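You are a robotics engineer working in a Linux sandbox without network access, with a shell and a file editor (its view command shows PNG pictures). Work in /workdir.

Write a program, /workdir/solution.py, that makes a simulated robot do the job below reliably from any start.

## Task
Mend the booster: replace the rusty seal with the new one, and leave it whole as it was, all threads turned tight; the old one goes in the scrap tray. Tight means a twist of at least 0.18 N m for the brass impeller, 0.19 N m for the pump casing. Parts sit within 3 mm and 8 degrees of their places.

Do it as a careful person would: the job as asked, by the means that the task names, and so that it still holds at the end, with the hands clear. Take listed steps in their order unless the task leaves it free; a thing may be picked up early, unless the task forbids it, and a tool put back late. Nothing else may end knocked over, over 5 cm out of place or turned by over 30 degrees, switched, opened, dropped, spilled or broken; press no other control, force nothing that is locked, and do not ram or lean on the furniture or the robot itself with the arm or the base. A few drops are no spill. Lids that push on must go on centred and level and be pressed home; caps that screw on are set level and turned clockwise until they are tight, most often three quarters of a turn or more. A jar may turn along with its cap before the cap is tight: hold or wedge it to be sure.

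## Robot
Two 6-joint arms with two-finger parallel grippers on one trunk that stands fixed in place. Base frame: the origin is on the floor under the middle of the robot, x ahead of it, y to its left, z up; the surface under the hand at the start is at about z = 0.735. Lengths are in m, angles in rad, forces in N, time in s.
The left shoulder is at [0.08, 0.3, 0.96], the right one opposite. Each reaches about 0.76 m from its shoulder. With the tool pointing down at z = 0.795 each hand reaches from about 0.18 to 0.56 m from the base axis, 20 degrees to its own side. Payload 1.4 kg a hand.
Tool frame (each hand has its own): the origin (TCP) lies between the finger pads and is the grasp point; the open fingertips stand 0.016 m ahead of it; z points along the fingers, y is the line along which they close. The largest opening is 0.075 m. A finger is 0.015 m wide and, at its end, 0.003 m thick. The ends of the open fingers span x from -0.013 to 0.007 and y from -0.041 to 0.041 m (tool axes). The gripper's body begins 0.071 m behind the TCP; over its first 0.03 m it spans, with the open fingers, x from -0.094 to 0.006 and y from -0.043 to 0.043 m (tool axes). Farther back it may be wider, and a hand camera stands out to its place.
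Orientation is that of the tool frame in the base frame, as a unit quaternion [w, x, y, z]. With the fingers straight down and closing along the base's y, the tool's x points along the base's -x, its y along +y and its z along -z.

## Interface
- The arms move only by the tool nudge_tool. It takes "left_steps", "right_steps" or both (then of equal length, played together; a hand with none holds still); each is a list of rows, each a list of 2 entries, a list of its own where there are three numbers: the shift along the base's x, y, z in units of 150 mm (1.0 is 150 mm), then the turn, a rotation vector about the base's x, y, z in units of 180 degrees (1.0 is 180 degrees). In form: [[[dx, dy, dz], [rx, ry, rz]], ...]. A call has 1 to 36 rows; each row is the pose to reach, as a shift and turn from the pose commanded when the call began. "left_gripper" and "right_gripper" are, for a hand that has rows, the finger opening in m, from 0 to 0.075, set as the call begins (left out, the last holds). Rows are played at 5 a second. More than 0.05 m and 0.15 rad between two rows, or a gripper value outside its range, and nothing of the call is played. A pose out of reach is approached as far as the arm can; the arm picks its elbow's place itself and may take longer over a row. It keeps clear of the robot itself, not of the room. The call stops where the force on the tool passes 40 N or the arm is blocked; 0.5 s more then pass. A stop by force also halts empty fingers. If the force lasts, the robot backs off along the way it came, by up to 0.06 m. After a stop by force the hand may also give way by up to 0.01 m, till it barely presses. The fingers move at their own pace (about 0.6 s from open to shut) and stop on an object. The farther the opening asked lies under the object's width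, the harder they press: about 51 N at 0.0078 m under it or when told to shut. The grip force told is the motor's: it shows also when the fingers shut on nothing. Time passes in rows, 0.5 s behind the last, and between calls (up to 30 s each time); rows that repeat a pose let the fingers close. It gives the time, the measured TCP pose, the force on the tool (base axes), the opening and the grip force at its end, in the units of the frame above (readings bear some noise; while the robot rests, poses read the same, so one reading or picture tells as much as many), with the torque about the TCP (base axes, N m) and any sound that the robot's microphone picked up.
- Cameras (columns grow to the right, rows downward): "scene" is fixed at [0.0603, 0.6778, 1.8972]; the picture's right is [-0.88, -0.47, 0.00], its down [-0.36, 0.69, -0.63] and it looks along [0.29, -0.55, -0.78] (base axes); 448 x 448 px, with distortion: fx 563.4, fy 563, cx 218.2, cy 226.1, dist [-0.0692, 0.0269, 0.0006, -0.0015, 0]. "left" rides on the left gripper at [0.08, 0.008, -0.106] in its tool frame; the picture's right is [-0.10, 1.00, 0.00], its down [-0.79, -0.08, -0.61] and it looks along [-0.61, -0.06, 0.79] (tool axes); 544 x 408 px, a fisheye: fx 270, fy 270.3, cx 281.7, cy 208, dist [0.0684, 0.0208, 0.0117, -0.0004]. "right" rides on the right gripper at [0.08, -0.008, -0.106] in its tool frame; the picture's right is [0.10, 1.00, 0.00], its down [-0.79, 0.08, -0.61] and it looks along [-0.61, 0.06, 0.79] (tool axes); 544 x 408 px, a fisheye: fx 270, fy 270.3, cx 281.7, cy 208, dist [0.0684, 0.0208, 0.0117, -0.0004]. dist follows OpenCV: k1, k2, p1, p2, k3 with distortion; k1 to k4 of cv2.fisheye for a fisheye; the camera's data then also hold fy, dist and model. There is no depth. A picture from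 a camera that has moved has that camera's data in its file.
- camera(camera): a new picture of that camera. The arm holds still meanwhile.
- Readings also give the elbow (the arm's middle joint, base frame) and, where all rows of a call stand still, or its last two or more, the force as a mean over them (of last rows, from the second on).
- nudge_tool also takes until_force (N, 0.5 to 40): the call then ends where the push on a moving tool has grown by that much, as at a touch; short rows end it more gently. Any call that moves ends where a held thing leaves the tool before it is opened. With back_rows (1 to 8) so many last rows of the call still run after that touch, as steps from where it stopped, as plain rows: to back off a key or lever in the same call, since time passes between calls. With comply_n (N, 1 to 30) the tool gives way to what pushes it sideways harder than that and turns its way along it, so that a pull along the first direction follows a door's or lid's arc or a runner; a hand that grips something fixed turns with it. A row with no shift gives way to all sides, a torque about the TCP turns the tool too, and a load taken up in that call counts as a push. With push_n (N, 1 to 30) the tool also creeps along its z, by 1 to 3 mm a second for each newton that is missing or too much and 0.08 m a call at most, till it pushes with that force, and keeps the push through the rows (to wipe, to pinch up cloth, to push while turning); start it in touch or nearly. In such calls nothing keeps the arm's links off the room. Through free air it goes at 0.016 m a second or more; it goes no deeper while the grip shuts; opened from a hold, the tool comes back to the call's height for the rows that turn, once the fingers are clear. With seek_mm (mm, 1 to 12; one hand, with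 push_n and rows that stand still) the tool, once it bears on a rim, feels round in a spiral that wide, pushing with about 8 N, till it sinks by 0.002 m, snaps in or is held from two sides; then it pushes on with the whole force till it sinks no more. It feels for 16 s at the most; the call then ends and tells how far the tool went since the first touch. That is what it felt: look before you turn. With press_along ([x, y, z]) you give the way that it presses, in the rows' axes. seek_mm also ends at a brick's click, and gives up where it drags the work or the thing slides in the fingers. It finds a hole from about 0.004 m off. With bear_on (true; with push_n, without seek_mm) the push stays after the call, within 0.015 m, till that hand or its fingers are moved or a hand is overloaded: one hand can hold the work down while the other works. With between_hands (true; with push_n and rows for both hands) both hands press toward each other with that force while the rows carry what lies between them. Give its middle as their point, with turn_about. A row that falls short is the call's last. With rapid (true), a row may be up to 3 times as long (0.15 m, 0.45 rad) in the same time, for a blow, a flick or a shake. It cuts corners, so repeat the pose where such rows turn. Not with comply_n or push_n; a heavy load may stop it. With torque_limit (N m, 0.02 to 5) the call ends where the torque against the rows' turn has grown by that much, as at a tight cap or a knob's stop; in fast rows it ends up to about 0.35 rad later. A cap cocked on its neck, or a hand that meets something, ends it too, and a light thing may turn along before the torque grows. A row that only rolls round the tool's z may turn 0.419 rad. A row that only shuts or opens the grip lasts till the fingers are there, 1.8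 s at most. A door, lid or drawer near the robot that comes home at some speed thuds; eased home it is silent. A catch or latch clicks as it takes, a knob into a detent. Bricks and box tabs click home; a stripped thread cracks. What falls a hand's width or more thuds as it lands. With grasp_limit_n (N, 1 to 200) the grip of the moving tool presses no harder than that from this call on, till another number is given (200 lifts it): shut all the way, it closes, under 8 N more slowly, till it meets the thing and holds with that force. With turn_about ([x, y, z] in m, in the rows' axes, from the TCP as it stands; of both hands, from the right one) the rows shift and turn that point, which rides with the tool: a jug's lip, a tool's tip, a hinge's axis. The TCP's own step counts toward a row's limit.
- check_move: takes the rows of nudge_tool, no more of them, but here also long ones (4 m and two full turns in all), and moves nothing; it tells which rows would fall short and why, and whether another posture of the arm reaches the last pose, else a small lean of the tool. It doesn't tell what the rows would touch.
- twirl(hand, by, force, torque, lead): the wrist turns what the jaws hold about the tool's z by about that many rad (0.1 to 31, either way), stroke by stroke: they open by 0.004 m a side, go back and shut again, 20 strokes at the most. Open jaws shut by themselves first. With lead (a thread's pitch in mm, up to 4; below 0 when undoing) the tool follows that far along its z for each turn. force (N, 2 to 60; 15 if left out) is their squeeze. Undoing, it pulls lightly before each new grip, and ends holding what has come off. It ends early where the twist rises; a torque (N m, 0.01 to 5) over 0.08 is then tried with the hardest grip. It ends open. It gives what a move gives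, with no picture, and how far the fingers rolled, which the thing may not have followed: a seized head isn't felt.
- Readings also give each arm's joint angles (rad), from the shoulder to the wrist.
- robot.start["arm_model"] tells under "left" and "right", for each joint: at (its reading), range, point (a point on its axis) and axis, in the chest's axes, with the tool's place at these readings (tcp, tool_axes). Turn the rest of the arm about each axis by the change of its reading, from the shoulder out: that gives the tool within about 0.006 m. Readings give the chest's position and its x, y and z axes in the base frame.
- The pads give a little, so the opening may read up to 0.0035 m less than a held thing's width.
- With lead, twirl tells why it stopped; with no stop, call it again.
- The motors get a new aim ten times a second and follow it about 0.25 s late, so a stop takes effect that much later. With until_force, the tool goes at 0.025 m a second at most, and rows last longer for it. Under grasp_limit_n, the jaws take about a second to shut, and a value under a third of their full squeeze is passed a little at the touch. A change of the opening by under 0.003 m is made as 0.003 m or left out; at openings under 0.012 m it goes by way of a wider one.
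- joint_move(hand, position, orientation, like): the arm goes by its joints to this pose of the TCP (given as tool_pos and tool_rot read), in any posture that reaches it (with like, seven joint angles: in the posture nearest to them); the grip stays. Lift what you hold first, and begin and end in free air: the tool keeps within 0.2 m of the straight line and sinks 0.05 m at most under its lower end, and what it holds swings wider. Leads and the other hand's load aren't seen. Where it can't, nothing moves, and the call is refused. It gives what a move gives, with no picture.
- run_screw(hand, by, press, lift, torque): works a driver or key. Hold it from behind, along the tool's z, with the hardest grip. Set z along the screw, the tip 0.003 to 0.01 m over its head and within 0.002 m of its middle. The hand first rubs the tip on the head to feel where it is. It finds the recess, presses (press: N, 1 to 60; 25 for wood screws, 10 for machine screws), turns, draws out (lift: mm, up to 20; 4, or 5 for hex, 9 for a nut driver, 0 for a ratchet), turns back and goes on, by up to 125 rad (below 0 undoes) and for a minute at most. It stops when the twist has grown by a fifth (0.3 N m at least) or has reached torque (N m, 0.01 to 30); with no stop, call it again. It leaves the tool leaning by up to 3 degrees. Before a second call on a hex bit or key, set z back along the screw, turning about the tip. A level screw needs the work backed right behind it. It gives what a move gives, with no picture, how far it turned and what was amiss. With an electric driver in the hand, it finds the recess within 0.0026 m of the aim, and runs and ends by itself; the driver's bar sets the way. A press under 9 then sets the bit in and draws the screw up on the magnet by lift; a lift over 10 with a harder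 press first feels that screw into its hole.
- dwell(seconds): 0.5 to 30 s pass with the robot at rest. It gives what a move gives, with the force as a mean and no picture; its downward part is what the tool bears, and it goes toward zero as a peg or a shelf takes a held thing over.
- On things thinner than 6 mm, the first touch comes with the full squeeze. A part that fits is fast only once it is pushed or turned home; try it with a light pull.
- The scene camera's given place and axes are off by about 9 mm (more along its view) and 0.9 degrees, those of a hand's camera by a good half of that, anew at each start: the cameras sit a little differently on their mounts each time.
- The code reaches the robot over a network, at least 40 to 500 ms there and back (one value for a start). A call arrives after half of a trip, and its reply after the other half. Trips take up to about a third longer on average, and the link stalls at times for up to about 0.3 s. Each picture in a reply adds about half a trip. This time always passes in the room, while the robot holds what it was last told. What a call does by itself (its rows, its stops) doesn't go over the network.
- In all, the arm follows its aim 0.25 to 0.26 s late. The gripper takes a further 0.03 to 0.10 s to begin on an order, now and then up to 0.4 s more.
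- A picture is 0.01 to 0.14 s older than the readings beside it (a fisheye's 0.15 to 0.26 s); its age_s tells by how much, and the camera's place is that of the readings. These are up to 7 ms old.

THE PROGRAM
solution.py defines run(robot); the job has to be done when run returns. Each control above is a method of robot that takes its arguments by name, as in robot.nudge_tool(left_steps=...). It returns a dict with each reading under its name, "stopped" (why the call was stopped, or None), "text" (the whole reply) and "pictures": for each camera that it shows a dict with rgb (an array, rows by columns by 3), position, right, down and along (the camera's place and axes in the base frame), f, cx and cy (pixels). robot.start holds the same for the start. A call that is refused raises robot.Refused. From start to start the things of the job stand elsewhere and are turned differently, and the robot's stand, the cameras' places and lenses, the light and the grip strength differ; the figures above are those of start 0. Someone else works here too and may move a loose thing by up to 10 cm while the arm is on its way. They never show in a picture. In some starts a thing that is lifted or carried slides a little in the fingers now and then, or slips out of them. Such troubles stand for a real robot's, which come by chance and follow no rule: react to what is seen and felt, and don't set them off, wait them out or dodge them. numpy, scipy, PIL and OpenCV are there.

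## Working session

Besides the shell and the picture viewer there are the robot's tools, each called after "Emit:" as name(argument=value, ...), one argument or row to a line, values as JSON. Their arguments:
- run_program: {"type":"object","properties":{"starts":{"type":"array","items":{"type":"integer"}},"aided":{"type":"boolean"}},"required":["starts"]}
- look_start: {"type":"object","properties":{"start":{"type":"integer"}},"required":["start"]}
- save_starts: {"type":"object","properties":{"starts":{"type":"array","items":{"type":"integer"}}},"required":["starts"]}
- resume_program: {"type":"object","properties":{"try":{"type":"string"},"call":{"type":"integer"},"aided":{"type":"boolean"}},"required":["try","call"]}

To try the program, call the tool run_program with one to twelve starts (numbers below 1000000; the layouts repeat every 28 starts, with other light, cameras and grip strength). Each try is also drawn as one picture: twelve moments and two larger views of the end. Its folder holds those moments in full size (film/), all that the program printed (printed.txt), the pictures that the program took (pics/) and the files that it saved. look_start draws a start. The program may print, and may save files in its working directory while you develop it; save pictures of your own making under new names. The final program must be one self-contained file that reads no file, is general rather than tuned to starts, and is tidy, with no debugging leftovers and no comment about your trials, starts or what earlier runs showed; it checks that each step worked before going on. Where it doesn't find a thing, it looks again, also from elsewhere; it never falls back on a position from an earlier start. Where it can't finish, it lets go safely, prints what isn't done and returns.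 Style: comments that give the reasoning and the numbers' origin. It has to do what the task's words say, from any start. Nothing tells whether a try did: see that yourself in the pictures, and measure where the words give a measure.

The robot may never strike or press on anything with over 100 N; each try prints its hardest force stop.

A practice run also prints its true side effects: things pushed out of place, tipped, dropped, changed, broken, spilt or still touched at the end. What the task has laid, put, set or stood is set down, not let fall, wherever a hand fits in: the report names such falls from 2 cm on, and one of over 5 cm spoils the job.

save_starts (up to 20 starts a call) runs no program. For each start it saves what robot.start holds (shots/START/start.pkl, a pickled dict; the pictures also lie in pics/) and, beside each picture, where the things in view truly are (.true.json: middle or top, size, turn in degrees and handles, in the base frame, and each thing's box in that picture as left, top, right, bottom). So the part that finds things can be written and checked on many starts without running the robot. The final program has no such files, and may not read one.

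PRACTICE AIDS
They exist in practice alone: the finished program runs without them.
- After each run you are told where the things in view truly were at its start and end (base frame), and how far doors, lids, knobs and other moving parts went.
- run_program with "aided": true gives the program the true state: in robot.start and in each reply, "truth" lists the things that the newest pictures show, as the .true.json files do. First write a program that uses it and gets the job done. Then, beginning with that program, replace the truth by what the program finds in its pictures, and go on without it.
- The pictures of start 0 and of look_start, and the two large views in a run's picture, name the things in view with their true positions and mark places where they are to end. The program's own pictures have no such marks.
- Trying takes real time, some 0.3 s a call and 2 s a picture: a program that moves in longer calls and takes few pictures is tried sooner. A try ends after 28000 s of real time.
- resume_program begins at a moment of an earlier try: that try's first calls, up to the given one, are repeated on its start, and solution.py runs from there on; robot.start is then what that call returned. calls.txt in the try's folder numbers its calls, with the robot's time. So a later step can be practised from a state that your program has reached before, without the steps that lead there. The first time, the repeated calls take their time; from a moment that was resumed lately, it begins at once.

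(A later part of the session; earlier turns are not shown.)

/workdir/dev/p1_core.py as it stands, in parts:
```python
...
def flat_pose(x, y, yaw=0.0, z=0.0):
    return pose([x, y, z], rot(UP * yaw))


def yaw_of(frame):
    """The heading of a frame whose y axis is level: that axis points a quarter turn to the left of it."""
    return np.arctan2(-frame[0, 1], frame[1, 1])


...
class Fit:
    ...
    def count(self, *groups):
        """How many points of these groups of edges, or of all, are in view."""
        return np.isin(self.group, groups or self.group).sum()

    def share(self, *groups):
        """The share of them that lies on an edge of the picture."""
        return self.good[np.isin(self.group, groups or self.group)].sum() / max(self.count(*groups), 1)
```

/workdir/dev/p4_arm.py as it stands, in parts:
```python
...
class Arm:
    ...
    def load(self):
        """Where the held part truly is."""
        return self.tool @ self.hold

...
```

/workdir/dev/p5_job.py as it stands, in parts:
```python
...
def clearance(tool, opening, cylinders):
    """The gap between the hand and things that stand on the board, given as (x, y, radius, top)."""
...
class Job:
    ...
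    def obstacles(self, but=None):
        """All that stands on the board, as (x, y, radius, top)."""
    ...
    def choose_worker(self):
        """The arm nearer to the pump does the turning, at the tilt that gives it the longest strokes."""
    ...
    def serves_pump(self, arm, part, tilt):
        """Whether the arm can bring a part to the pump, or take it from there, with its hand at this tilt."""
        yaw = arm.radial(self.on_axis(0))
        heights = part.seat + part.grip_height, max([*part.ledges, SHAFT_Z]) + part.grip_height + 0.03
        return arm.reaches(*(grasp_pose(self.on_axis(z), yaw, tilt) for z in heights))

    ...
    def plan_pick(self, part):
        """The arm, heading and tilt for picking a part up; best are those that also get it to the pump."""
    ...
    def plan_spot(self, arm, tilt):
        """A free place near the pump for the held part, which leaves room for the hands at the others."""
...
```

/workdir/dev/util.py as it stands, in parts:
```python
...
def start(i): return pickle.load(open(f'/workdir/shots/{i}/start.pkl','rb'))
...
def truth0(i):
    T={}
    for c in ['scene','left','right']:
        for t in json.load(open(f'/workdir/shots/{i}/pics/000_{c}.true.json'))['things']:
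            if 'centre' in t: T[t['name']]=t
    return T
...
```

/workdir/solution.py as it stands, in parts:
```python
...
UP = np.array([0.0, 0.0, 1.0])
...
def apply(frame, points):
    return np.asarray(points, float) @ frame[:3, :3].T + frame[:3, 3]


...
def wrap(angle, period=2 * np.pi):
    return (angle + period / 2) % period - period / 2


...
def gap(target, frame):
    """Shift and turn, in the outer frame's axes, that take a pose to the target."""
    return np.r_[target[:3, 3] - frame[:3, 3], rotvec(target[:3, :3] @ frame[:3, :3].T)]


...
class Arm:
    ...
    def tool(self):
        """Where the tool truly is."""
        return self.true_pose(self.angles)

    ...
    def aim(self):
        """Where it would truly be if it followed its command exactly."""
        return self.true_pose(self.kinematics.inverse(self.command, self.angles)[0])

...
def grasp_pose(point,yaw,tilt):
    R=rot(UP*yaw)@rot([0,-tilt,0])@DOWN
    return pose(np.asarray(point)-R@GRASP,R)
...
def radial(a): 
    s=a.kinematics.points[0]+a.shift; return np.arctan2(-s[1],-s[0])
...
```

```bash
cd /workdir; mv dev/dbg.py dev/dbg_old.txt; cat > dev/dbg.py <<'E'
import pickle, traceback, time as _time
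np.set_printoptions(suppress=True,linewidth=250,precision=4)
_LOG=[]; _T={}; _S=dict(calls=0,t=0,pics=0,depth=0)
_NAMES={'casing':'pump casing','diffuser':'white diffuser','impeller':'brass impeller','rusty seal':'rusty seal','new seal':'new seal'}
def mm(v): return '['+' '.join(f'{x*1000:.1f}' for x in np.ravel(v))+']'
def dg(v): return '['+' '.join(f'{np.degrees(x):.1f}' for x in np.ravel(v))+']'
def log(*a): _LOG.append(f"{_S['calls']:4d} {_S['t']:6.1f} "+'  '*_S['depth']+' '.join(str(x) for x in a))
class _Proxy:
    def __init__(s,r): s.r=r; s.start=r.start; s.note(r.start)
    def note(s,rep):
        _S['t']=rep.get('t',_S['t'])
        for t in rep.get('truth',[]) or []:
            if 'centre' in t: _T[t['name']]=t
        for k,v in rep.items():
            if 'sound' in k or 'hear' in k or 'microphone' in k: log('SOUND',k,v)
        if rep.get('stopped'): log('STOP',rep['stopped'][:110])
        for k in rep:
            if 'out of reach' in k: log('REACH',k,rep[k])
        return rep
    def nudge_tool(s,**k): _S['calls']+=1; return s.note(s.r.nudge_tool(**k))
    def camera(s,**k): _S['calls']+=1; _S['pics']+=1; return s.note(s.r.camera(**k))
def _truth(part,frame):
    t=_T.get(_NAMES[part.name]); b=_T.get('seal repair kit board')
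    if not t or not b or frame is None: return ''
    c=np.array(t['centre'])-np.r_[b['centre'][:2],0]
    return f"err {mm(apply(frame,UP*part.height/2)-c)} ttilt {t['tilt']} tyaw {t['yaw']}"
def _wrap(cls,name,after=None,before=None):
    f=getattr(cls,name)
    def g(self,*a,**k):
        pre=before(self,*a,**k) if before else None
        _S['depth']+=1
        try: r=f(self,*a,**k)
        finally: _S['depth']-=1
        if after: after(self,r,pre,*a,**k)
        return r
    setattr(cls,name,g)
def _look(j,r,pre,arm,strained=False):
    f=j.fit; s=gap(arm.tool,pre)
    log('look',arm.name[0],mm(apply(arm.tool,PADS)),f'y{np.degrees(yaw_of(arm.tool)):.0f} sh {f.share():.2f}/{f.count()} sur',mm(s[:3]),dg(s[3:]),'pump',mm(j.pump[:2,3]),dg(yaw_of(j.pump)),
        *(['| LOAD',mm(arm.load[:3,3]),dg(arm.load[:2,2]),f'sh {j.load_fit.share():.2f} c {j.load_fit.colour:.2f} hold',mm(arm.hold[:3,3]),_truth(arm.part,arm.load)] if arm.part else []))
_wrap(Job,'look',_look,lambda j,arm,strained=False:arm.tool)
def _pf(j): return '' if j.part_fit is None else f'sh {j.part_fit.share():.2f} c {j.part_fit.colour:.2f}'
_wrap(Job,'see_standing',lambda j,r,pre,p,part,**k:log('standing',part.name,r,_pf(j),*( [mm(part.frame[:3,3]),dg(yaw_of(part.frame)),_truth(part,part.frame)] if r else [])))
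_wrap(Job,'see_on_pump',lambda j,r,pre,p,part:log('on_pump',part.name,_pf(j),*([mm(r[:3,3]),dg(r[:2,2]),_truth(part,r)] if r is not None else ['NONE'])))
_wrap(Job,'see_tray',lambda j,r,pre,p:log('tray',r,j.tray,_T.get('scrap tray',{}).get('centre')))
_wrap(Job,'get_bearings',lambda j,r,pre,arm:log('bearings',arm.name,'shift',mm(arm.shift),'off',dg(arm.offsets),'wood',arm.wood,_T.get('seal repair kit board',{}).get('centre')))
_wrap(Job,'choose_worker',lambda j,r,pre:log('worker',j.worker.name,dg(j.tilt),dg(j.window)))
_wrap(Job,'plan_pick',lambda j,r,pre,part:log('plan_pick',r[0].name,dg(r[1:])))
_wrap(Job,'plan_spot',lambda j,r,pre,*a:log('spot',mm(r[0]),dg(r[1])))
_wrap(Job,'grip',lambda j,r,pre,arm,part,place:log('grip',r,f'w {arm.width}','pads-place',mm(apply(arm.tool,PADS)-place)))
_wrap(Job,'swing',lambda j,r,pre,arm,*a,**k:log('swing',dg(a[0]),'made',dg(r[0]),'lag',dg(wrap(yaw_of(arm.tool)-yaw_of(arm.aim))),'T',arm.twist,'F',arm.reply[arm.name+'_force'],'w',arm.width,_truth(arm.part,arm.load) if arm.part else ''))
_wrap(Job,'comes_free',lambda j,r,pre,arm:log('free',r,mm(arm.tool[2,3]-pre)),lambda j,arm:arm.tool[2,3])
_wrap(Job,'tighten',lambda j,r,pre,arm:log('TIGHT',r,arm.twist))
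_wrap(Job,'learn_depth',lambda j,r,pre,arm,l:log('BLOCKED at',l,'depth',round(arm.part.depth,4),mm(arm.load[:3,3])))
_wrap(Arm,'settle',lambda a,r,pre,t,tol:log('settle',_S['calls']-pre,mm(gap(t,a.load)[:3]),dg(gap(t,a.load)[3:])) if _S['calls']>pre else None,lambda *a:_S['calls'])
def _step(a,r,pre,*x,**k):
    if 'path' in _S: _S['path'].append(a.load[:3,3]-_S['goal'][:3,3])
_wrap(Arm,'play',_step)
def _lb(a,t,*x,**k): _S['path']=[]; _S['goal']=t
_wrap(Arm,'lower',lambda a,r,pre,t,*x,**k:log('lower',r,f'to {t[2,3]*1000:.1f} lag',mm(a.tool[2,3]-a.aim[2,3]),' '.join(mm(p) for p in _S.pop('path')[-9:])),_lb)
def _save(j,name):
    def b(job,*a):
        log('=====',name,*[getattr(x,'name','') for x in a])
    return b
for _n in ('take_off','put_on','pick','insert','screw_on','put_down','lift_out','search'): _wrap(Job,_n,None,(lambda n:lambda j,*a,**k:log('==',n,*[x if isinstance(x,str) else getattr(x,'name','') for x in a]))(_n))
_run=run
def run(robot):
    t0=_time.process_time()
    try: _run(_Proxy(robot))
    except Exception: s=traceback.format_exc(); log(s); print(s[-900:])
    finally:
        log('END'); open('log.txt','w').write('\n'.join(_LOG)+'\n'); print('calls',_S['calls'],'pics',_S['pics'],'t',_S['t'],'cpu',round(_time.process_time()-t0))
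E
cat > dev/mk.sh <<'E'
#!/bin/bash
cd /workdir; for f in dev/p[1-5]_*.py dev/dbg.py $1; do cat $f; echo; echo; done > solution.py
E
dev/mk.sh; cat > /tmp/s.py <<'E'
exec(open('/workdir/dev/env.py').read())
# offline check of the planners on every layout, from the true places
for i in range(28):
    class R: start=start(i)
    T=truth0(i); C=np.array(T['pump casing']['centre'])*[1,1,0]; j=Job(R); t=time.time()
    for a in j.arms: a.shift=-C
    j.tray=np.array([.07,-.255,.747]); j.new.frame=flat_pose(*(np.array(T['new seal']['centre'])-C)[:2],0,.747)
    j.choose_worker(); a=j.worker; o=f'{i} {C[:2]} {a.name[0]} {np.degrees(j.tilt):.0f} {np.degrees(np.ptp(j.window)):.0f}'
    try:
        for p in j.parts[:3]:
            p.on_pump=False; a.part=p; pt,y=j.plan_spot(a,j.tilt); p.frame=flat_pose(*pt[:2],y,.747); a.part=None; o+=f' {(pt[:2]*100).round().astype(int)}{np.degrees(y-a.radial(pt)):.0f}'
        o+=' rusty %s'%next((round(np.degrees(t)) for t in (j.tilt,*TILTS) if j.serves_pump(j.right,j.rusty,t)),None); j.rusty.on_pump=False
        for p in (j.new,j.impeller,j.diffuser,j.casing):
            b,y,tl=j.plan_pick(p); pt=p.frame[:3,3]+UP*p.grip_height
            o+=f' | {b.name[0]} {np.degrees(tl):.0f} {np.degrees(y-b.radial(pt)):.0f} {clearance(grasp_pose(pt,y,tl),p.opening,j.obstacles(p))*1000:.0f}{"" if j.serves_pump(b,p,tl) else "!"}'; p.on_pump=True
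    except Trouble as e: o+=str(e)
    print(o,round(time.time()-t,1))
E
python3 /tmp/s.py
```

```text
0 [0.432 0.   ] r 27 132 [ -6 -16]0 [ -8 -28]0 [  6 -12]46 rusty 27 | l 27 23 28 | r 22 80 28 | r 27 0 33 | r 27 0 67 0.1
1 [ 0.432 -0.05 ] r 27 132 [ -6 -16]0 [ -8 -28]0 [  6 -12]46 rusty 27 | l 27 0 29 | r 22 80 26 | r 27 0 31 | r 27 0 70 0.1
2 [0.382 0.05 ] l 27 132 [ 4 16]0 [-2 26]0 [10 28]-34 rusty 27 | l 27 34 27 | l 27 -34 28 | l 27 0 30 | l 27 0 69 0.1
3 [0.432 0.05 ] l 27 132 [ 6 16]0 [ 6 28]0 [-10  26]0 rusty 27 | l 27 0 32 | l 27 0 45 | l 27 0 24 | l 27 0 71 0.1
4 [0.432 0.   ] r 27 132 [ -6 -16]0 [ -8 -28]0 [  6 -12]46 rusty 27 | l 27 0 56 | r 22 80 28 | r 27 0 33 | r 27 0 67 0.1
5 [ 0.432 -0.1  ] r 27 132 [ -6 -16]0 [ -8 -28]0 [  6 -12]57 rusty 27 | l 27 0 30 | r 22 80 23 | r 27 0 25 | r 27 0 73 0.2
6 [ 0.382 -0.05 ] r 27 132 [ -6 -16]0 [ -8 -28]0 [  6 -12]46 rusty 27 | l 27 46 28 | r 22 80 27 | r 27 0 30 | r 27 0 69 0.1
7 [0.432 0.   ] r 27 132 [ -6 -16]0 [ -8 -28]0 [  6 -12]46 rusty 27 | l 27 0 48 | r 22 80 28 | r 27 0 33 | r 27 0 67 0.1
8 [ 0.332 -0.1  ] r 27 132 [ -6 -16]0 [ -8 -28]11 [  6 -12]46 rusty 27 | l 27 0 26 | r 22 80 24 | r 27 11 27 | r 27 0 72 0.2
9 [0.482 0.05 ] l 27 132 [ 4 16]0 [-2 26]0 [10 28]-34 rusty 27 | l 27 0 64 | l 27 -34 30 | l 27 0 31 | l 27 0 69 0.2
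10 [ 0.432 -0.1  ] r 27 132 [ -6 -16]0 [ -8 -28]0 [  6 -12]57 rusty 27 | l 27 0 70 | r 22 80 23 | r 27 0 25 | r 27 0 73 0.2
11 [ 0.432 -0.05 ] r 27 132 [ -6 -16]0 [ -8 -28]0 [  6 -12]46 rusty 27 | l 27 0 66 | r 22 80 26 | r 27 0 31 | r 27 0 70 0.1
12 [0.482 0.1  ] l 27 132 [ 4 16]0 [-2 26]0 [10 30]-34 rusty 32 | l 27 0 44 | l 27 -34 34 | l 27 0 29 | l 27 0 66 0.2
13 [0.432 0.   ] r 27 132 [ -6 -16]0 [ -8 -28]0 [  6 -12]46 rusty 27 | l 27 0 53 | r 22 80 28 | r 27 0 33 | r 27 0 67 0.1
14 [ 0.382 -0.05 ] r 27 132 [ -6 -16]0 [ -8 -28]0 [  6 -12]46 rusty 27 | l 27 23 28 | r 22 80 27 | r 27 0 30 | r 27 0 69 0.1
15 [0.482 0.05 ] l 27 132 [10 14]0 [ 8 26]0 [-8 26]0 rusty 27 | l 27 0 34 | l 27 0 39 | l 27 0 33 | l 27 0 69 0.2
16 [0.382 0.05 ] l 27 132 [10 14]0 [ 4 24]0 [-6 26]0 rusty 27 | l 27 0 34 | l 27 0 40 | l 27 0 32 | l 27 0 70 0.1
17 [0.382 0.05 ] l 27 132 [10 14]0 [ 0 22]0 [-10  26]0 rusty 27 | l 27 11 24 | l 27 0 45 | l 27 0 54 | l 27 0 70 0.1
18 [0.382 0.05 ] l 27 132 [ 4 16]0 [-2 26]0 [10 28]-34 rusty 27 | l 27 23 27 | l 27 -34 28 | l 27 0 30 | l 27 0 69 0.1
19 [ 0.432 -0.05 ] r 27 132 [ -6 -16]0 [ -8 -28]0 [  6 -12]46 rusty 27 | l 27 0 53 | r 22 80 26 | r 27 0 31 | r 27 0 70 0.1
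20 [0.382 0.05 ] l 27 132 [ 4 16]0 [ 0 28]0 [-10  34]0 rusty 27 | l 27 0 38 | l 27 0 45 | l 27 0 38 | l 27 0 69 0.1
21 [ 0.382 -0.05 ] r 27 132 [ -6 -16]0 [ -8 -28]0 [  6 -12]46 rusty 27 | l 27 0 56 | r 22 80 27 | r 27 0 30 | r 27 0 69 0.2
22 [0.432 0.   ] r 27 132 [ -6 -16]0 [ -8 -28]0 [  6 -12]46 rusty 27 | l 27 46 25 | r 22 80 28 | r 27 0 33 | r 27 0 67 0.1
23 [0.382 0.1  ] l 27 132 [10 14]0 [ 4 26]0 [-8 26]0 rusty 27 | l 27 0 26 | l 27 0 39 | l 27 0 45 | l 27 0 69 0.1
24 [ 0.482 -0.1  ] r 27 132 [ -6 -16]0 [ -8 -28]0 [  6 -12]57 rusty 27 | l 32 0 28 | r 22 80 22 | r 27 0 26 | r 27 0 73 0.2
25 [ 0.432 -0.1  ] r 27 132 [ -6 -16]0 [ -8 -28]0 [  6 -12]57 rusty 27 | l 27 0 37 | r 22 80 23 | r 27 0 25 | r 27 0 73 0.2
26 [0.382 0.05 ] l 27 132 [10 14]0 [ 0 22]0 [-10  26]0 rusty 27 | l 27 -11 24 | l 27 0 45 | l 27 0 54 | l 27 -0 70 0.1
27 [ 0.432 -0.05 ] r 27 132 [ -6 -16]0 [ -8 -28]0 [  6 -12]46 rusty 27 | l 27 -57 17 | r 22 80 26 | r 27 0 31 | r 27 0 70 0.1
```

```bash
cd /workdir; ls; ls dev runs | head -100; wc -l dev/p*.py dev/dbg.py; cat dev/mk.sh
```

```text
dev
pics
runs
shots
solution.py
start0
dev:
ba.py
base0.py
dbg.py
dbg_old.txt
env.py
kin.py
mk.sh
p1_core.py
p2_models.py
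p3_parts.py
p4_arm.py
p5_job.py
undist.py
util.py

runs:
003_start0
004_start0
005_start0
006_start0
007_start0
008_start0
009_start0
010_start0
011_start0
012_start0
013_start0
014_start0
015_start0
016_start0
017_start0
018_start0
018_start13
018_start22
018_start35
  251 dev/p1_core.py
  176 dev/p2_models.py
  170 dev/p3_parts.py
  242 dev/p4_arm.py
  614 dev/p5_job.py
   72 dev/dbg.py
 1525 total
#!/bin/bash
cd /workdir; for f in dev/p[1-5]_*.py dev/dbg.py $1; do cat $f; echo; echo; done > solution.py
```

```bash
cd /workdir; cat dev/p1_core.py dev/p2_models.py
```

```text
from functools import partial

import numpy as np
import cv2
from scipy.spatial.transform import Rotation

# ---------------------------------------------------------------- geometry

UP = np.array([0.0, 0.0, 1.0])


def rot(vector):
    return cv2.Rodrigues(np.asarray(vector, float))[0]


def rotvec(matrix):
    return Rotation.from_matrix(matrix).as_rotvec()


def pose(position=(0, 0, 0), rotation=np.eye(3)):
    frame = np.eye(4)
    frame[:3, :3], frame[:3, 3] = rotation, position
    return frame


def inv(frame):
    return pose(-frame[:3, :3].T @ frame[:3, 3], frame[:3, :3].T)


def apply(frame, points):
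    return np.asarray(points, float) @ frame[:3, :3].T + frame[:3, 3]


def about(pivot, turn, shift=(0, 0, 0)):
    """The rigid motion that turns about a pivot and then shifts."""
    matrix = rot(turn)
    return pose(np.asarray(pivot) - matrix @ pivot + shift, matrix)


def flat_pose(x, y, yaw=0.0, z=0.0):
    return pose([x, y, z], rot(UP * yaw))


def yaw_of(frame):
    """The heading of a frame whose y axis is level: that axis points a quarter turn to the left of it."""
    return np.arctan2(-frame[0, 1], frame[1, 1])


def unit(vectors):
    vectors = np.asarray(vectors, float)
    return vectors / np.maximum(np.linalg.norm(vectors, axis=-1, keepdims=True), 1e-12)


def wrap(angle, period=2 * np.pi):
    return (angle + period / 2) % period - period / 2


def heading(angle):
    return np.stack([np.cos(angle), np.sin(angle), np.zeros_like(angle)], -1)


# ---------------------------------------------------------------- pictures

BRIGHT, WARM, COLOUR = range(3)
BOARD, PLATE, SCREWS, FLANGE, OUTLINE, HOLE, DETAIL = range(7)
GAMMA = 2.2


def contrast(change, channel, sign):
    """How far a change of colour goes the expected way: in brightness, in warmth, or any way at all."""
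    red, green, blue = np.moveaxis(change, -1, 0)
    return np.where(channel == COLOUR, np.sqrt((change**2).mean(-1)),
                    sign * np.where(channel == BRIGHT, (red + green + blue) / 3, red - 0.5 * (green + blue)))


class Picture:
    """A picture with its lens, and the channels in which edges are sought."""

    def __init__(self, data):
        self.data = data
        # A lens blurs light, not grey levels: edges lie true only where the gamma is undone.
        self.light = cv2.GaussianBlur((np.asarray(data["rgb"], np.float32) / 255)**GAMMA, (0, 0), 0.6)
        self.rgb = 255 * self.light**(1 / GAMMA)
        self.height, self.width = self.rgb.shape[:2]
        self.focal = np.array([data["f"], data.get("fy", data["f"])])
        self.centre = np.array([data["cx"], data["cy"]])
        self.given = pose(data["position"], Rotation.from_matrix(
            np.column_stack([data["right"], data["down"], data["along"]])).as_matrix())
        self.hidden = np.zeros((self.height, self.width), np.uint8)
        # Brightness, warmth and redness as logarithms, so that exposure and colour cast only add a constant.
        red, green, blue = np.moveaxis(np.log(self.rgb + 10), -1, 0)
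        self.tones = np.stack([(red + green + blue) / 3, red - blue, red - green], -1)

    def project(self, points):
        """Pixels of points given in the camera's frame."""
        k = self.data["dist"]
        x, y, z = np.moveaxis(points, -1, 0)
        off = np.maximum(np.hypot(x, y), 1e-9)
        angle = np.arctan2(off, z)
        if self.data["model"] == "fisheye":
            a = np.minimum(angle, 1.6)
            radius = a * (1 + k[0] * a**2 + k[1] * a**4 + k[2] * a**6 + k[3] * a**8)
        else:
            a = np.tan(np.minimum(angle, 0.9))
            radius = a * (1 + k[0] * a**2 + k[1] * a**4)
        return np.stack([x, y], -1) * (radius / off)[..., None] * self.focal + self.centre

    def rays(self, pixels):
        """Unit rays in the camera's frame through pixels of a fisheye."""
        plane = (np.asarray(pixels, float) - self.centre) / self.focal
        radius = np.maximum(np.linalg.norm(plane, axis=-1), 1e-9)
        a, k = np.linspace(0, 1.5, 600), self.data["dist"]
        angle = np.interp(radius, a * (1 + k[0] * a**2 + k[1] * a**4 + k[2] * a**6 + k[3] * a**8), a)
        return np.concatenate([plane * (np.sin(angle) / radius)[..., None], np.cos(angle)[..., None]], -1)

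    def sample(self, pixels, image=None):
        image = self.rgb if image is None else image
        flat = np.asarray(pixels, np.float32).reshape(-1, 2)
        rows = -(-len(flat) // 1000) or 1
        grid = np.zeros((rows * 1000, 2), np.float32)
        grid[:len(flat)] = flat
        values = cv2.remap(image, grid.reshape(rows, 1000, 2), None, cv2.INTER_LINEAR,
                           borderMode=cv2.BORDER_REPLICATE)
        return values.reshape(rows * 1000, -1)[:len(flat)].reshape(np.shape(pixels)[:-1] + image.shape[2:])

    def shows(self, pixels, margin=3):
        inside = ((pixels >= margin) & (pixels < np.array([self.width, self.height]) - 1 - margin)).all(-1)
        return inside & (self.sample(pixels, self.hidden) == 0)

    def hide(self, points, margin):
        """Mask the convex outline of points given in the camera's frame."""
        hull = cv2.convexHull(np.round(self.project(points)).astype(np.int32).reshape(-1, 2))
        cv2.fillConvexPoly(self.hidden, hull, 255)
        cv2.polylines(self.hidden, [hull], True, 255, 2 * margin + 1)

    def wood_tone(self):
        """The board's tone, in a picture from above: it makes up the warmest quarter."""
        tones = self.tones[self.hidden == 0]
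        return np.median(tones[tones[:, 1] > np.percentile(tones[:, 1], 75)], 0)

    def edge_offsets(self, pixels, normals, channel, sign, reach):
        """How far along each normal the best edge lies, and how strong it is."""
        steps = np.arange(-reach - 2, reach + 2.01, 0.5)
        across = normals[:, ::-1] * [1, -1]
        line = pixels[:, None] + steps[:, None] * normals[:, None]
        light = sum(self.sample(line + k * across[:, None], self.light) for k in (-1, 0, 1)) / 3
        each = np.arange(len(pixels))

        def slopes(colour):
            slope = ((colour[:, 4:] - colour[:, :-4]) + 2 * (colour[:, 3:-1] - colour[:, 1:-3])) / 4
            return contrast(slope, channel[:, None], sign[:, None])

        strength, linear = slopes(255 * light**(1 / GAMMA)), slopes(light)
        steps = steps[2:-2]
        peak = (strength[:, 1:-1] >= strength[:, :-2]) & (strength[:, 1:-1] > strength[:, 2:])
        merit = np.where(peak, strength[:, 1:-1], 0) * np.exp(-0.5 * (steps[1:-1] / (0.9 * reach))**2)
        best = merit.argmax(1) + 1
        found = np.where(merit.max(1) > 0, strength[each, best], 0)
        near = np.clip(best[:, None] + np.arange(-2, 3), 1, len(steps) - 2)
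        best = near[each, linear[each[:, None], near].argmax(1)]
        a, b, c = (linear[each, best + k] for k in (-1, 0, 1))
        fine = np.clip(0.5 * (a - c) / np.minimum(a - 2 * b + c, -1e-9), -0.5, 0.5)
        return steps[best] + 0.5 * fine, found


class Edges:
    """Points on a body's edges: place, tangent, a direction that leads across the edge, and what is
    expected that way (a channel, and +1 if it rises, -1 if it falls)."""

    def __init__(self):
        self.parts = []

    def add(self, points, tangents, across, channel, sign=1, group=0, weight=1.0):
        shape = np.shape(points)
        self.parts.append([np.asarray(points, float), np.broadcast_to(tangents, shape), np.broadcast_to(across, shape)]
                          + [np.broadcast_to(value, shape[:1]) for value in (channel, sign, group, weight)])

    def line(self, start, end, count, *what, **more):
        share = (np.arange(count)[:, None] + 0.5) / count
        start, end = np.asarray(start, float), np.asarray(end, float)
        self.add(start + share * (end - start), unit(end - start), *what, **more)

    def arrays(self):
        return [np.concatenate(column) for column in zip(*self.parts)]


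def edge_pixels(picture, place, edges):
    """The visible edge points with their pixels and the edges' normals in the picture.

    `place(points, group)` takes points to the camera's frame.
    """
    points, tangents, across, channel, sign, group, weight = edges.arrays()
    pixels, ahead, beside = (picture.project(place(points + 2e-4 * way, group)) for way in (0, tangents, across))
    normals = unit(ahead - pixels)[:, ::-1] * [1, -1]
    normals *= np.sign(((beside - pixels) * normals).sum(1))[:, None]
    seen = picture.shows(pixels)
    return [column[seen] for column in (points, pixels, normals, channel, sign, group, weight)]


class Fit:
    """Pulls a body's edges onto the edges of a picture.

    `frame` is the first guess of the body's pose in the camera's frame, and `model(eye)` gives its edges as seen
    from a place in its own frame. `spread` tells how far the guess may be off: three shifts and three turns about
    `pivot`, in the body's axes; three more entries let the BOARD's edges slide and turn under the rest.
    `reaches` says how many pixels are searched in each round.
    """

    def __init__(self, picture, frame, model, spread, reaches, pivot=(0, 0, 0), start=()):
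        self.guess, self.pivot, spread = frame, np.asarray(pivot, float), np.asarray(spread, float)
        count = len(spread)
        x = np.r_[start, np.zeros(count - len(start))]
        self.good, self.group, self.doubt = np.zeros(0), np.zeros(0), spread
        for reach in reaches:
            edges = model(inv(self.body(x))[:3, 3])
            points, pixels, normals, channel, sign, group, weight = edge_pixels(picture, partial(self.place, x), edges)
            if len(points) < 8:
                break
            offsets, strength = picture.edge_offsets(pixels, normals, channel, sign, reach)
            # The pictures' grain gives slopes of up to 2 grey levels a pixel.
            trust = np.clip((strength - 1.5) / 4, 0, 1)
            nudged = np.stack([self.place(y, points, group) for y in x + 1e-5 * np.eye(count)])
            slopes = (((picture.project(nudged) - pixels) * normals).sum(-1) / 1e-5).T * spread
            step = np.zeros(count)
            for scale in np.geomspace(reach, max(0.25 * reach, 0.45), 5):
                left = offsets - slopes @ step
                weights = weight * trust / (1 + (left / scale)**2)**2 / max(0.25 * reach, 0.6)**2
                information = slopes.T @ (slopes * weights[:, None]) + np.eye(count)
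                step = np.linalg.solve(information, slopes.T @ (weights * offsets) - x / spread)
            x = x + step * spread
            self.good, self.group = trust * np.exp(-0.5 * ((offsets - slopes @ step) / 0.8)**2), group
            self.doubt = np.sqrt(np.diag(np.linalg.inv(information))) * spread
            self.debug = points, pixels, normals, offsets, offsets - slopes @ step, self.good, group  # DEV
        self.x, self.frame = x, self.body(x)
        self.merit = self.good.sum() - 0.5 * ((x / spread)**2).sum()

    def body(self, x):
        return self.guess @ about(self.pivot, x[3:6], x[:3])

    def place(self, x, points, group):
        if len(x) > 6:
            points = np.where((group == BOARD)[:, None], apply(flat_pose(*x[6:]), points), points)
        return apply(self.body(x), points)

    def count(self, *groups):
        """How many points of these groups of edges, or of all, are in view."""
        return np.isin(self.group, groups or self.group).sum()

    def share(self, *groups):
        """The share of them that lies on an edge of the picture."""
        return self.good[np.isin(self.group, groups or self.group)].sum() / max(self.count(*groups), 1)
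# ---------------------------------------------------------------- the hand as its camera sees it

MAX_OPEN = 0.075
# Outline of a finger in the tool's frame, its pad at y = 0: the pad's far edge, then the finger's back.
PAD_EDGE = np.array([[0.0049, 0, 0.0166], [-0.0081, 0, 0.0153], [-0.0463, 0, -0.0420]])
BACK_EDGE = np.array([[0.0070, 0.0022, 0.0159], [0.0088, 0.0061, -0.0144], [0.0106, 0.0173, -0.0461]])


def nominal_mount(side):
    """The camera's pose in the tool's frame; side is +1 for the left hand, -1 for the right."""
    along = unit([-0.6093, -0.0597 * side, 0.7907])
    right = np.array([-0.0975 * side, 0.9952, 0])
    right = unit(right - along * (right @ along))
    return pose([0.0795, 0.0078 * side, -0.106], np.column_stack([right, np.cross(along, right), along]))


def finger_outline(finger, width):
    return [(edge + [0, width / 2, 0]) * [1, finger, 1] for edge in (PAD_EDGE, BACK_EDGE)]


def gripper_edges(side):
    """The open gripper's outline, which is dark against all that lies behind it."""
    edges = Edges()
    for finger in (-1, 1):
        pad, back = finger_outline(finger, MAX_OPEN)
        edges.line(pad[0], pad[1], 4, [0, -finger, 0.3], BRIGHT)
        edges.line(pad[1], 0.1 * pad[1] + 0.9 * pad[2], 22, [0, -finger, 0], BRIGHT)
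        edges.line(back[0], back[1], 14, [0, finger, 0], BRIGHT)
        edges.line(back[1], back[2], 16, [0, finger, 0], BRIGHT)
        edges.line((2 * pad[0] + back[0]) / 3, (pad[0] + 2 * back[0]) / 3, 2, UP, BRIGHT)
    edges.line([0.005, 0.008 * side, -0.0621], [0.005, 0.022 * side, -0.0621], 8, UP, BRIGHT)
    edges.line([0.005, -0.016 * side, -0.0722], [0.005, -0.002 * side, -0.0722], 8, UP, BRIGHT)
    return edges


def fit_mount(picture, side):
    """The camera's true pose on the tool, from the open fingers' outline."""
    mount = nominal_mount(side)
    edges = gripper_edges(side)
    fits = [Fit(picture, inv(mount), lambda eye: edges, [0.0035] * 3 + [0.005] * 3, [14, 8, 5, 3, 2, 2],
                mount[:3, 3], [dx, dy, dz, 0, 0, 0])
            for dx, dz in ((0.004, 0.004), (-0.004, -0.004), (0.004, -0.004), (-0.004, 0.004))
            for dy in (-0.005, 0, 0.005)]
    return inv(max(fits, key=lambda fit: fit.merit).frame)


def hide_gripper(picture, mount, width):
    to_camera = inv(mount)
    for finger in (-1, 1):
        pad, back = finger_outline(finger, width)
        root = np.array([[0.011, width / 2 + 0.02, -0.06], [0.011, width / 2, -0.06],
                         [-0.06, width / 2, -0.065]]) * [1, finger, 1]
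        picture.hide(apply(to_camera, np.vstack([pad[:2], back[:2], (pad[1] + pad[2]) / 2])), 2)
        picture.hide(apply(to_camera, np.vstack([pad[1:], back[1:], root])), 2)
    body = [[0.008, y, z] for y in np.linspace(-0.06, 0.06, 7) for z in (-0.059, -0.15)]
    picture.hide(apply(to_camera, body), 2)


# ---------------------------------------------------------------- shapes
# All sizes are measured in pictures of the things. The world's frame is the board's: its origin is on the floor
# under the board's middle. The pump's frame has its origin on the floor under the shaft. A loose part's frame has
# its origin in the middle of its underside and z along its axis.

TABLE_Z, BOARD_Z = 0.735, 0.747
BOARD_HALF = np.array([0.165, 0.44])
PLATE_HALF, PLATE_Z = np.array([0.0599, 0.0648]), 0.7543
MOTOR_Z, COLLAR_Z, SHAFT_Z = 0.79, 0.847, 0.870
ALL, NEAR, FAR, SIDES = range(4)
G = dict(r_o=0.01645, r_z=0.8419, s_r=0.0128, s_r0=0.013, s_rs=0.0128, s_b=0.0069, s_z=0.020, s_z1=0.015,
         t_x=0.045, t_y=0.055, t_z=0.024, t_z0=0.0, t_x0=0.043, t_y0=0.053)


def clear_of(points, eye, cylinders):
    """Which points the eye sees past upright cylinders (x, y, radius, bottom, top)."""
    seen = np.ones(len(points), bool)
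    way = eye - points
    flat = np.maximum((way[:, :2]**2).sum(1), 1e-12)
    rise = np.where(np.abs(way[:, 2]) < 1e-9, 1e-9, way[:, 2])
    for x, y, radius, bottom, top in cylinders:
        ends = np.sort(np.stack([(bottom - points[:, 2]) / rise, (top - points[:, 2]) / rise]), 0)
        first, last = np.maximum(ends[0], 0), np.minimum(ends[1], 1)
        offset = points[:, :2] - [x, y]
        nearest = np.clip(-(offset * way[:, :2]).sum(1) / flat, first, np.maximum(first, last))
        seen &= (first >= last) | (np.linalg.norm(offset + nearest[:, None] * way[:, :2], axis=1) > radius)
    return seen


def rectangle_sides(half, frame=np.eye(4)):
    corners = apply(frame, np.array([[1, -1, 0], [1, 1, 0], [-1, 1, 0], [-1, -1, 0]]) * [half[0], half[1], 0])
    return [(corners[k], corners[(k + 1) % 4], frame[:3, :3] @ heading(k * np.pi / 2)) for k in range(4)]


def tangent_angle(eye, radius):
    return np.arccos(min(radius / max(np.linalg.norm(eye[:2]), 1e-6), 1))


def add_rim(edges, eye, radius, z, arc, channel, sign, group, hidden_by=(), weight=1.0):
    """A circle about the axis, or an arc of it between the outline's two sides; `sign` holds outward."""
    half = tangent_angle(eye, radius)
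    first, last = {ALL: (0, 2 * np.pi), NEAR: (-half, half), FAR: (half, 2 * np.pi - half)}[arc]
    count = max(int((last - first) * np.sqrt(radius) * 70), 1)
    out = heading(np.arctan2(eye[1], eye[0]) + first + (last - first) * (np.arange(count) + 0.5) / count)
    points = radius * out + z * UP
    seen = clear_of(points, eye, [(0, 0, *cylinder) for cylinder in hidden_by])
    edges.add(points[seen], np.cross(UP, out[seen]), out[seen], channel, sign, group, weight)


def add_sides(edges, eye, radius, bottom, top, channel, sign, group=OUTLINE):
    """The two lines where a cylinder's wall turns away from the eye."""
    for turn in (-1, 1):
        out = heading(np.arctan2(eye[1], eye[0]) + turn * tangent_angle(eye, radius))
        edges.line(radius * out + bottom * UP, radius * out + top * UP, int((top - bottom) / 0.0018) + 1,
                   out, channel, sign, group)


def bench_edges(eye, board, stack, g=G):
    """Edges of the pump's body and of the board, whose pose is given in the pump's frame.

    `stack` lists what sits on the pump as cylinders (radius, bottom, top).
    """
    edges = Edges()
    for start, end, out in rectangle_sides(BOARD_HALF, board):
        level = UP * (TABLE_Z if (eye - start) @ out > 0 else BOARD_Z)
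        edges.line(start + level, end + level, int(np.linalg.norm(end - start) / 0.008), out, WARM, -1, BOARD, 0.5)
    for start, end, out in rectangle_sides(PLATE_HALF):
        level = UP * (BOARD_Z if (eye - start) @ out > 0 else PLATE_Z)
        edges.line(start + level, end + level, 40, out, BRIGHT, 1, PLATE)
    ring = heading(np.arange(10) * np.pi / 5)
    for centre in np.array([[1, 1, 1], [1, -1, 1], [-1, 1, 1], [-1, -1, 1]]) * [0.0493, 0.0543, 0.7577]:
        far = ring[ring @ unit((eye - centre) * [1, 1, 0]) < 0.4]
        edges.add(centre + 0.0032 * far, np.cross(UP, far), far, BRIGHT, -1, SCREWS)
    columns = edges.arrays()
    seen = clear_of(columns[0], eye, [(0, 0, 0.045, 0.753, 0.847), (0.06, 0, 0.016, 0.82, 0.845)]
                    + [(0, 0, radius + 0.003, bottom, top) for radius, bottom, top in stack])
    edges.parts = [[column[seen] for column in columns]]
    add_sides(edges, eye, 0.042, 0.826, 0.837, BRIGHT, 1, FLANGE)
    # The bright ring round the seal's seat, as far as the collar and the parts leave it in view.
    if all(radius < 0.03 for radius, _, _ in stack) and eye[2] - 0.841 > 0.5 * np.linalg.norm(eye[:2]):
        add_rim(edges, eye, g['r_o'], g['r_z'], ALL, BRIGHT, -1, DETAIL, [(0.007, 0.84, 0.871), *stack])
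    return edges


def bench_guesses(picture, camera, motor, stack):
    """Poses of the camera in the pump's frame that best lay the board's outline on the border of the wood.

    `camera` is its pose by the readings, whose turn may be 7 degrees off; `motor` is the ray on which it sees
    the pump's blue motor. For each turn that is tried, that ray tells where the camera stands.
    """
    points, _, normals, _, _, group, _ = edge_pixels(picture, lambda points, _: apply(inv(camera), points),
                                                     bench_edges(camera[:3, 3], np.eye(4), stack))
    outline = group <= PLATE
    points, normals = points[outline], normals[outline] * np.where(group[outline] == BOARD, 1, -1)[:, None]
    turns = grid([0.12, 0.12, 0.12], 0.02)
    rotations = Rotation.from_rotvec(turns).as_matrix() @ camera[:3, :3]
    rays = rotations @ motor
    eyes = MOTOR_Z * UP + rays * (camera[2, 3] - MOTOR_Z) / rays[:, 2:]
    pixels = picture.project(np.einsum("kji,knj->kni", rotations, points - eyes[:, None]))
    wood = np.clip(cv2.GaussianBlur(picture.tones[..., 1], (0, 0), 2), -0.5, 0)
    score = ((picture.sample(pixels - 5 * normals, wood) - picture.sample(pixels + 5 * normals, wood))
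             * picture.shows(pixels)).sum(1)
    return [pose(eyes[k], rotations[k]) for k in best_apart(score, turns, 0.05, 4)]


def grid(reach, step):
    """Shifts that fill a box of half sizes `reach`."""
    axes = [np.arange(-round(half / step), round(half / step) + 1) * step for half in reach]
    return np.stack(np.meshgrid(*axes), -1).reshape(-1, 3)


def best_apart(score, places, distance, count):
    """The best scores' indices, with no two places nearer than the distance."""
    score, best = np.array(score, float), []
    while len(best) < count and np.isfinite(score).any():
        best.append(score.argmax())
        score[np.linalg.norm(places - places[best[-1]], axis=1) < distance] = -np.inf
    return best
```

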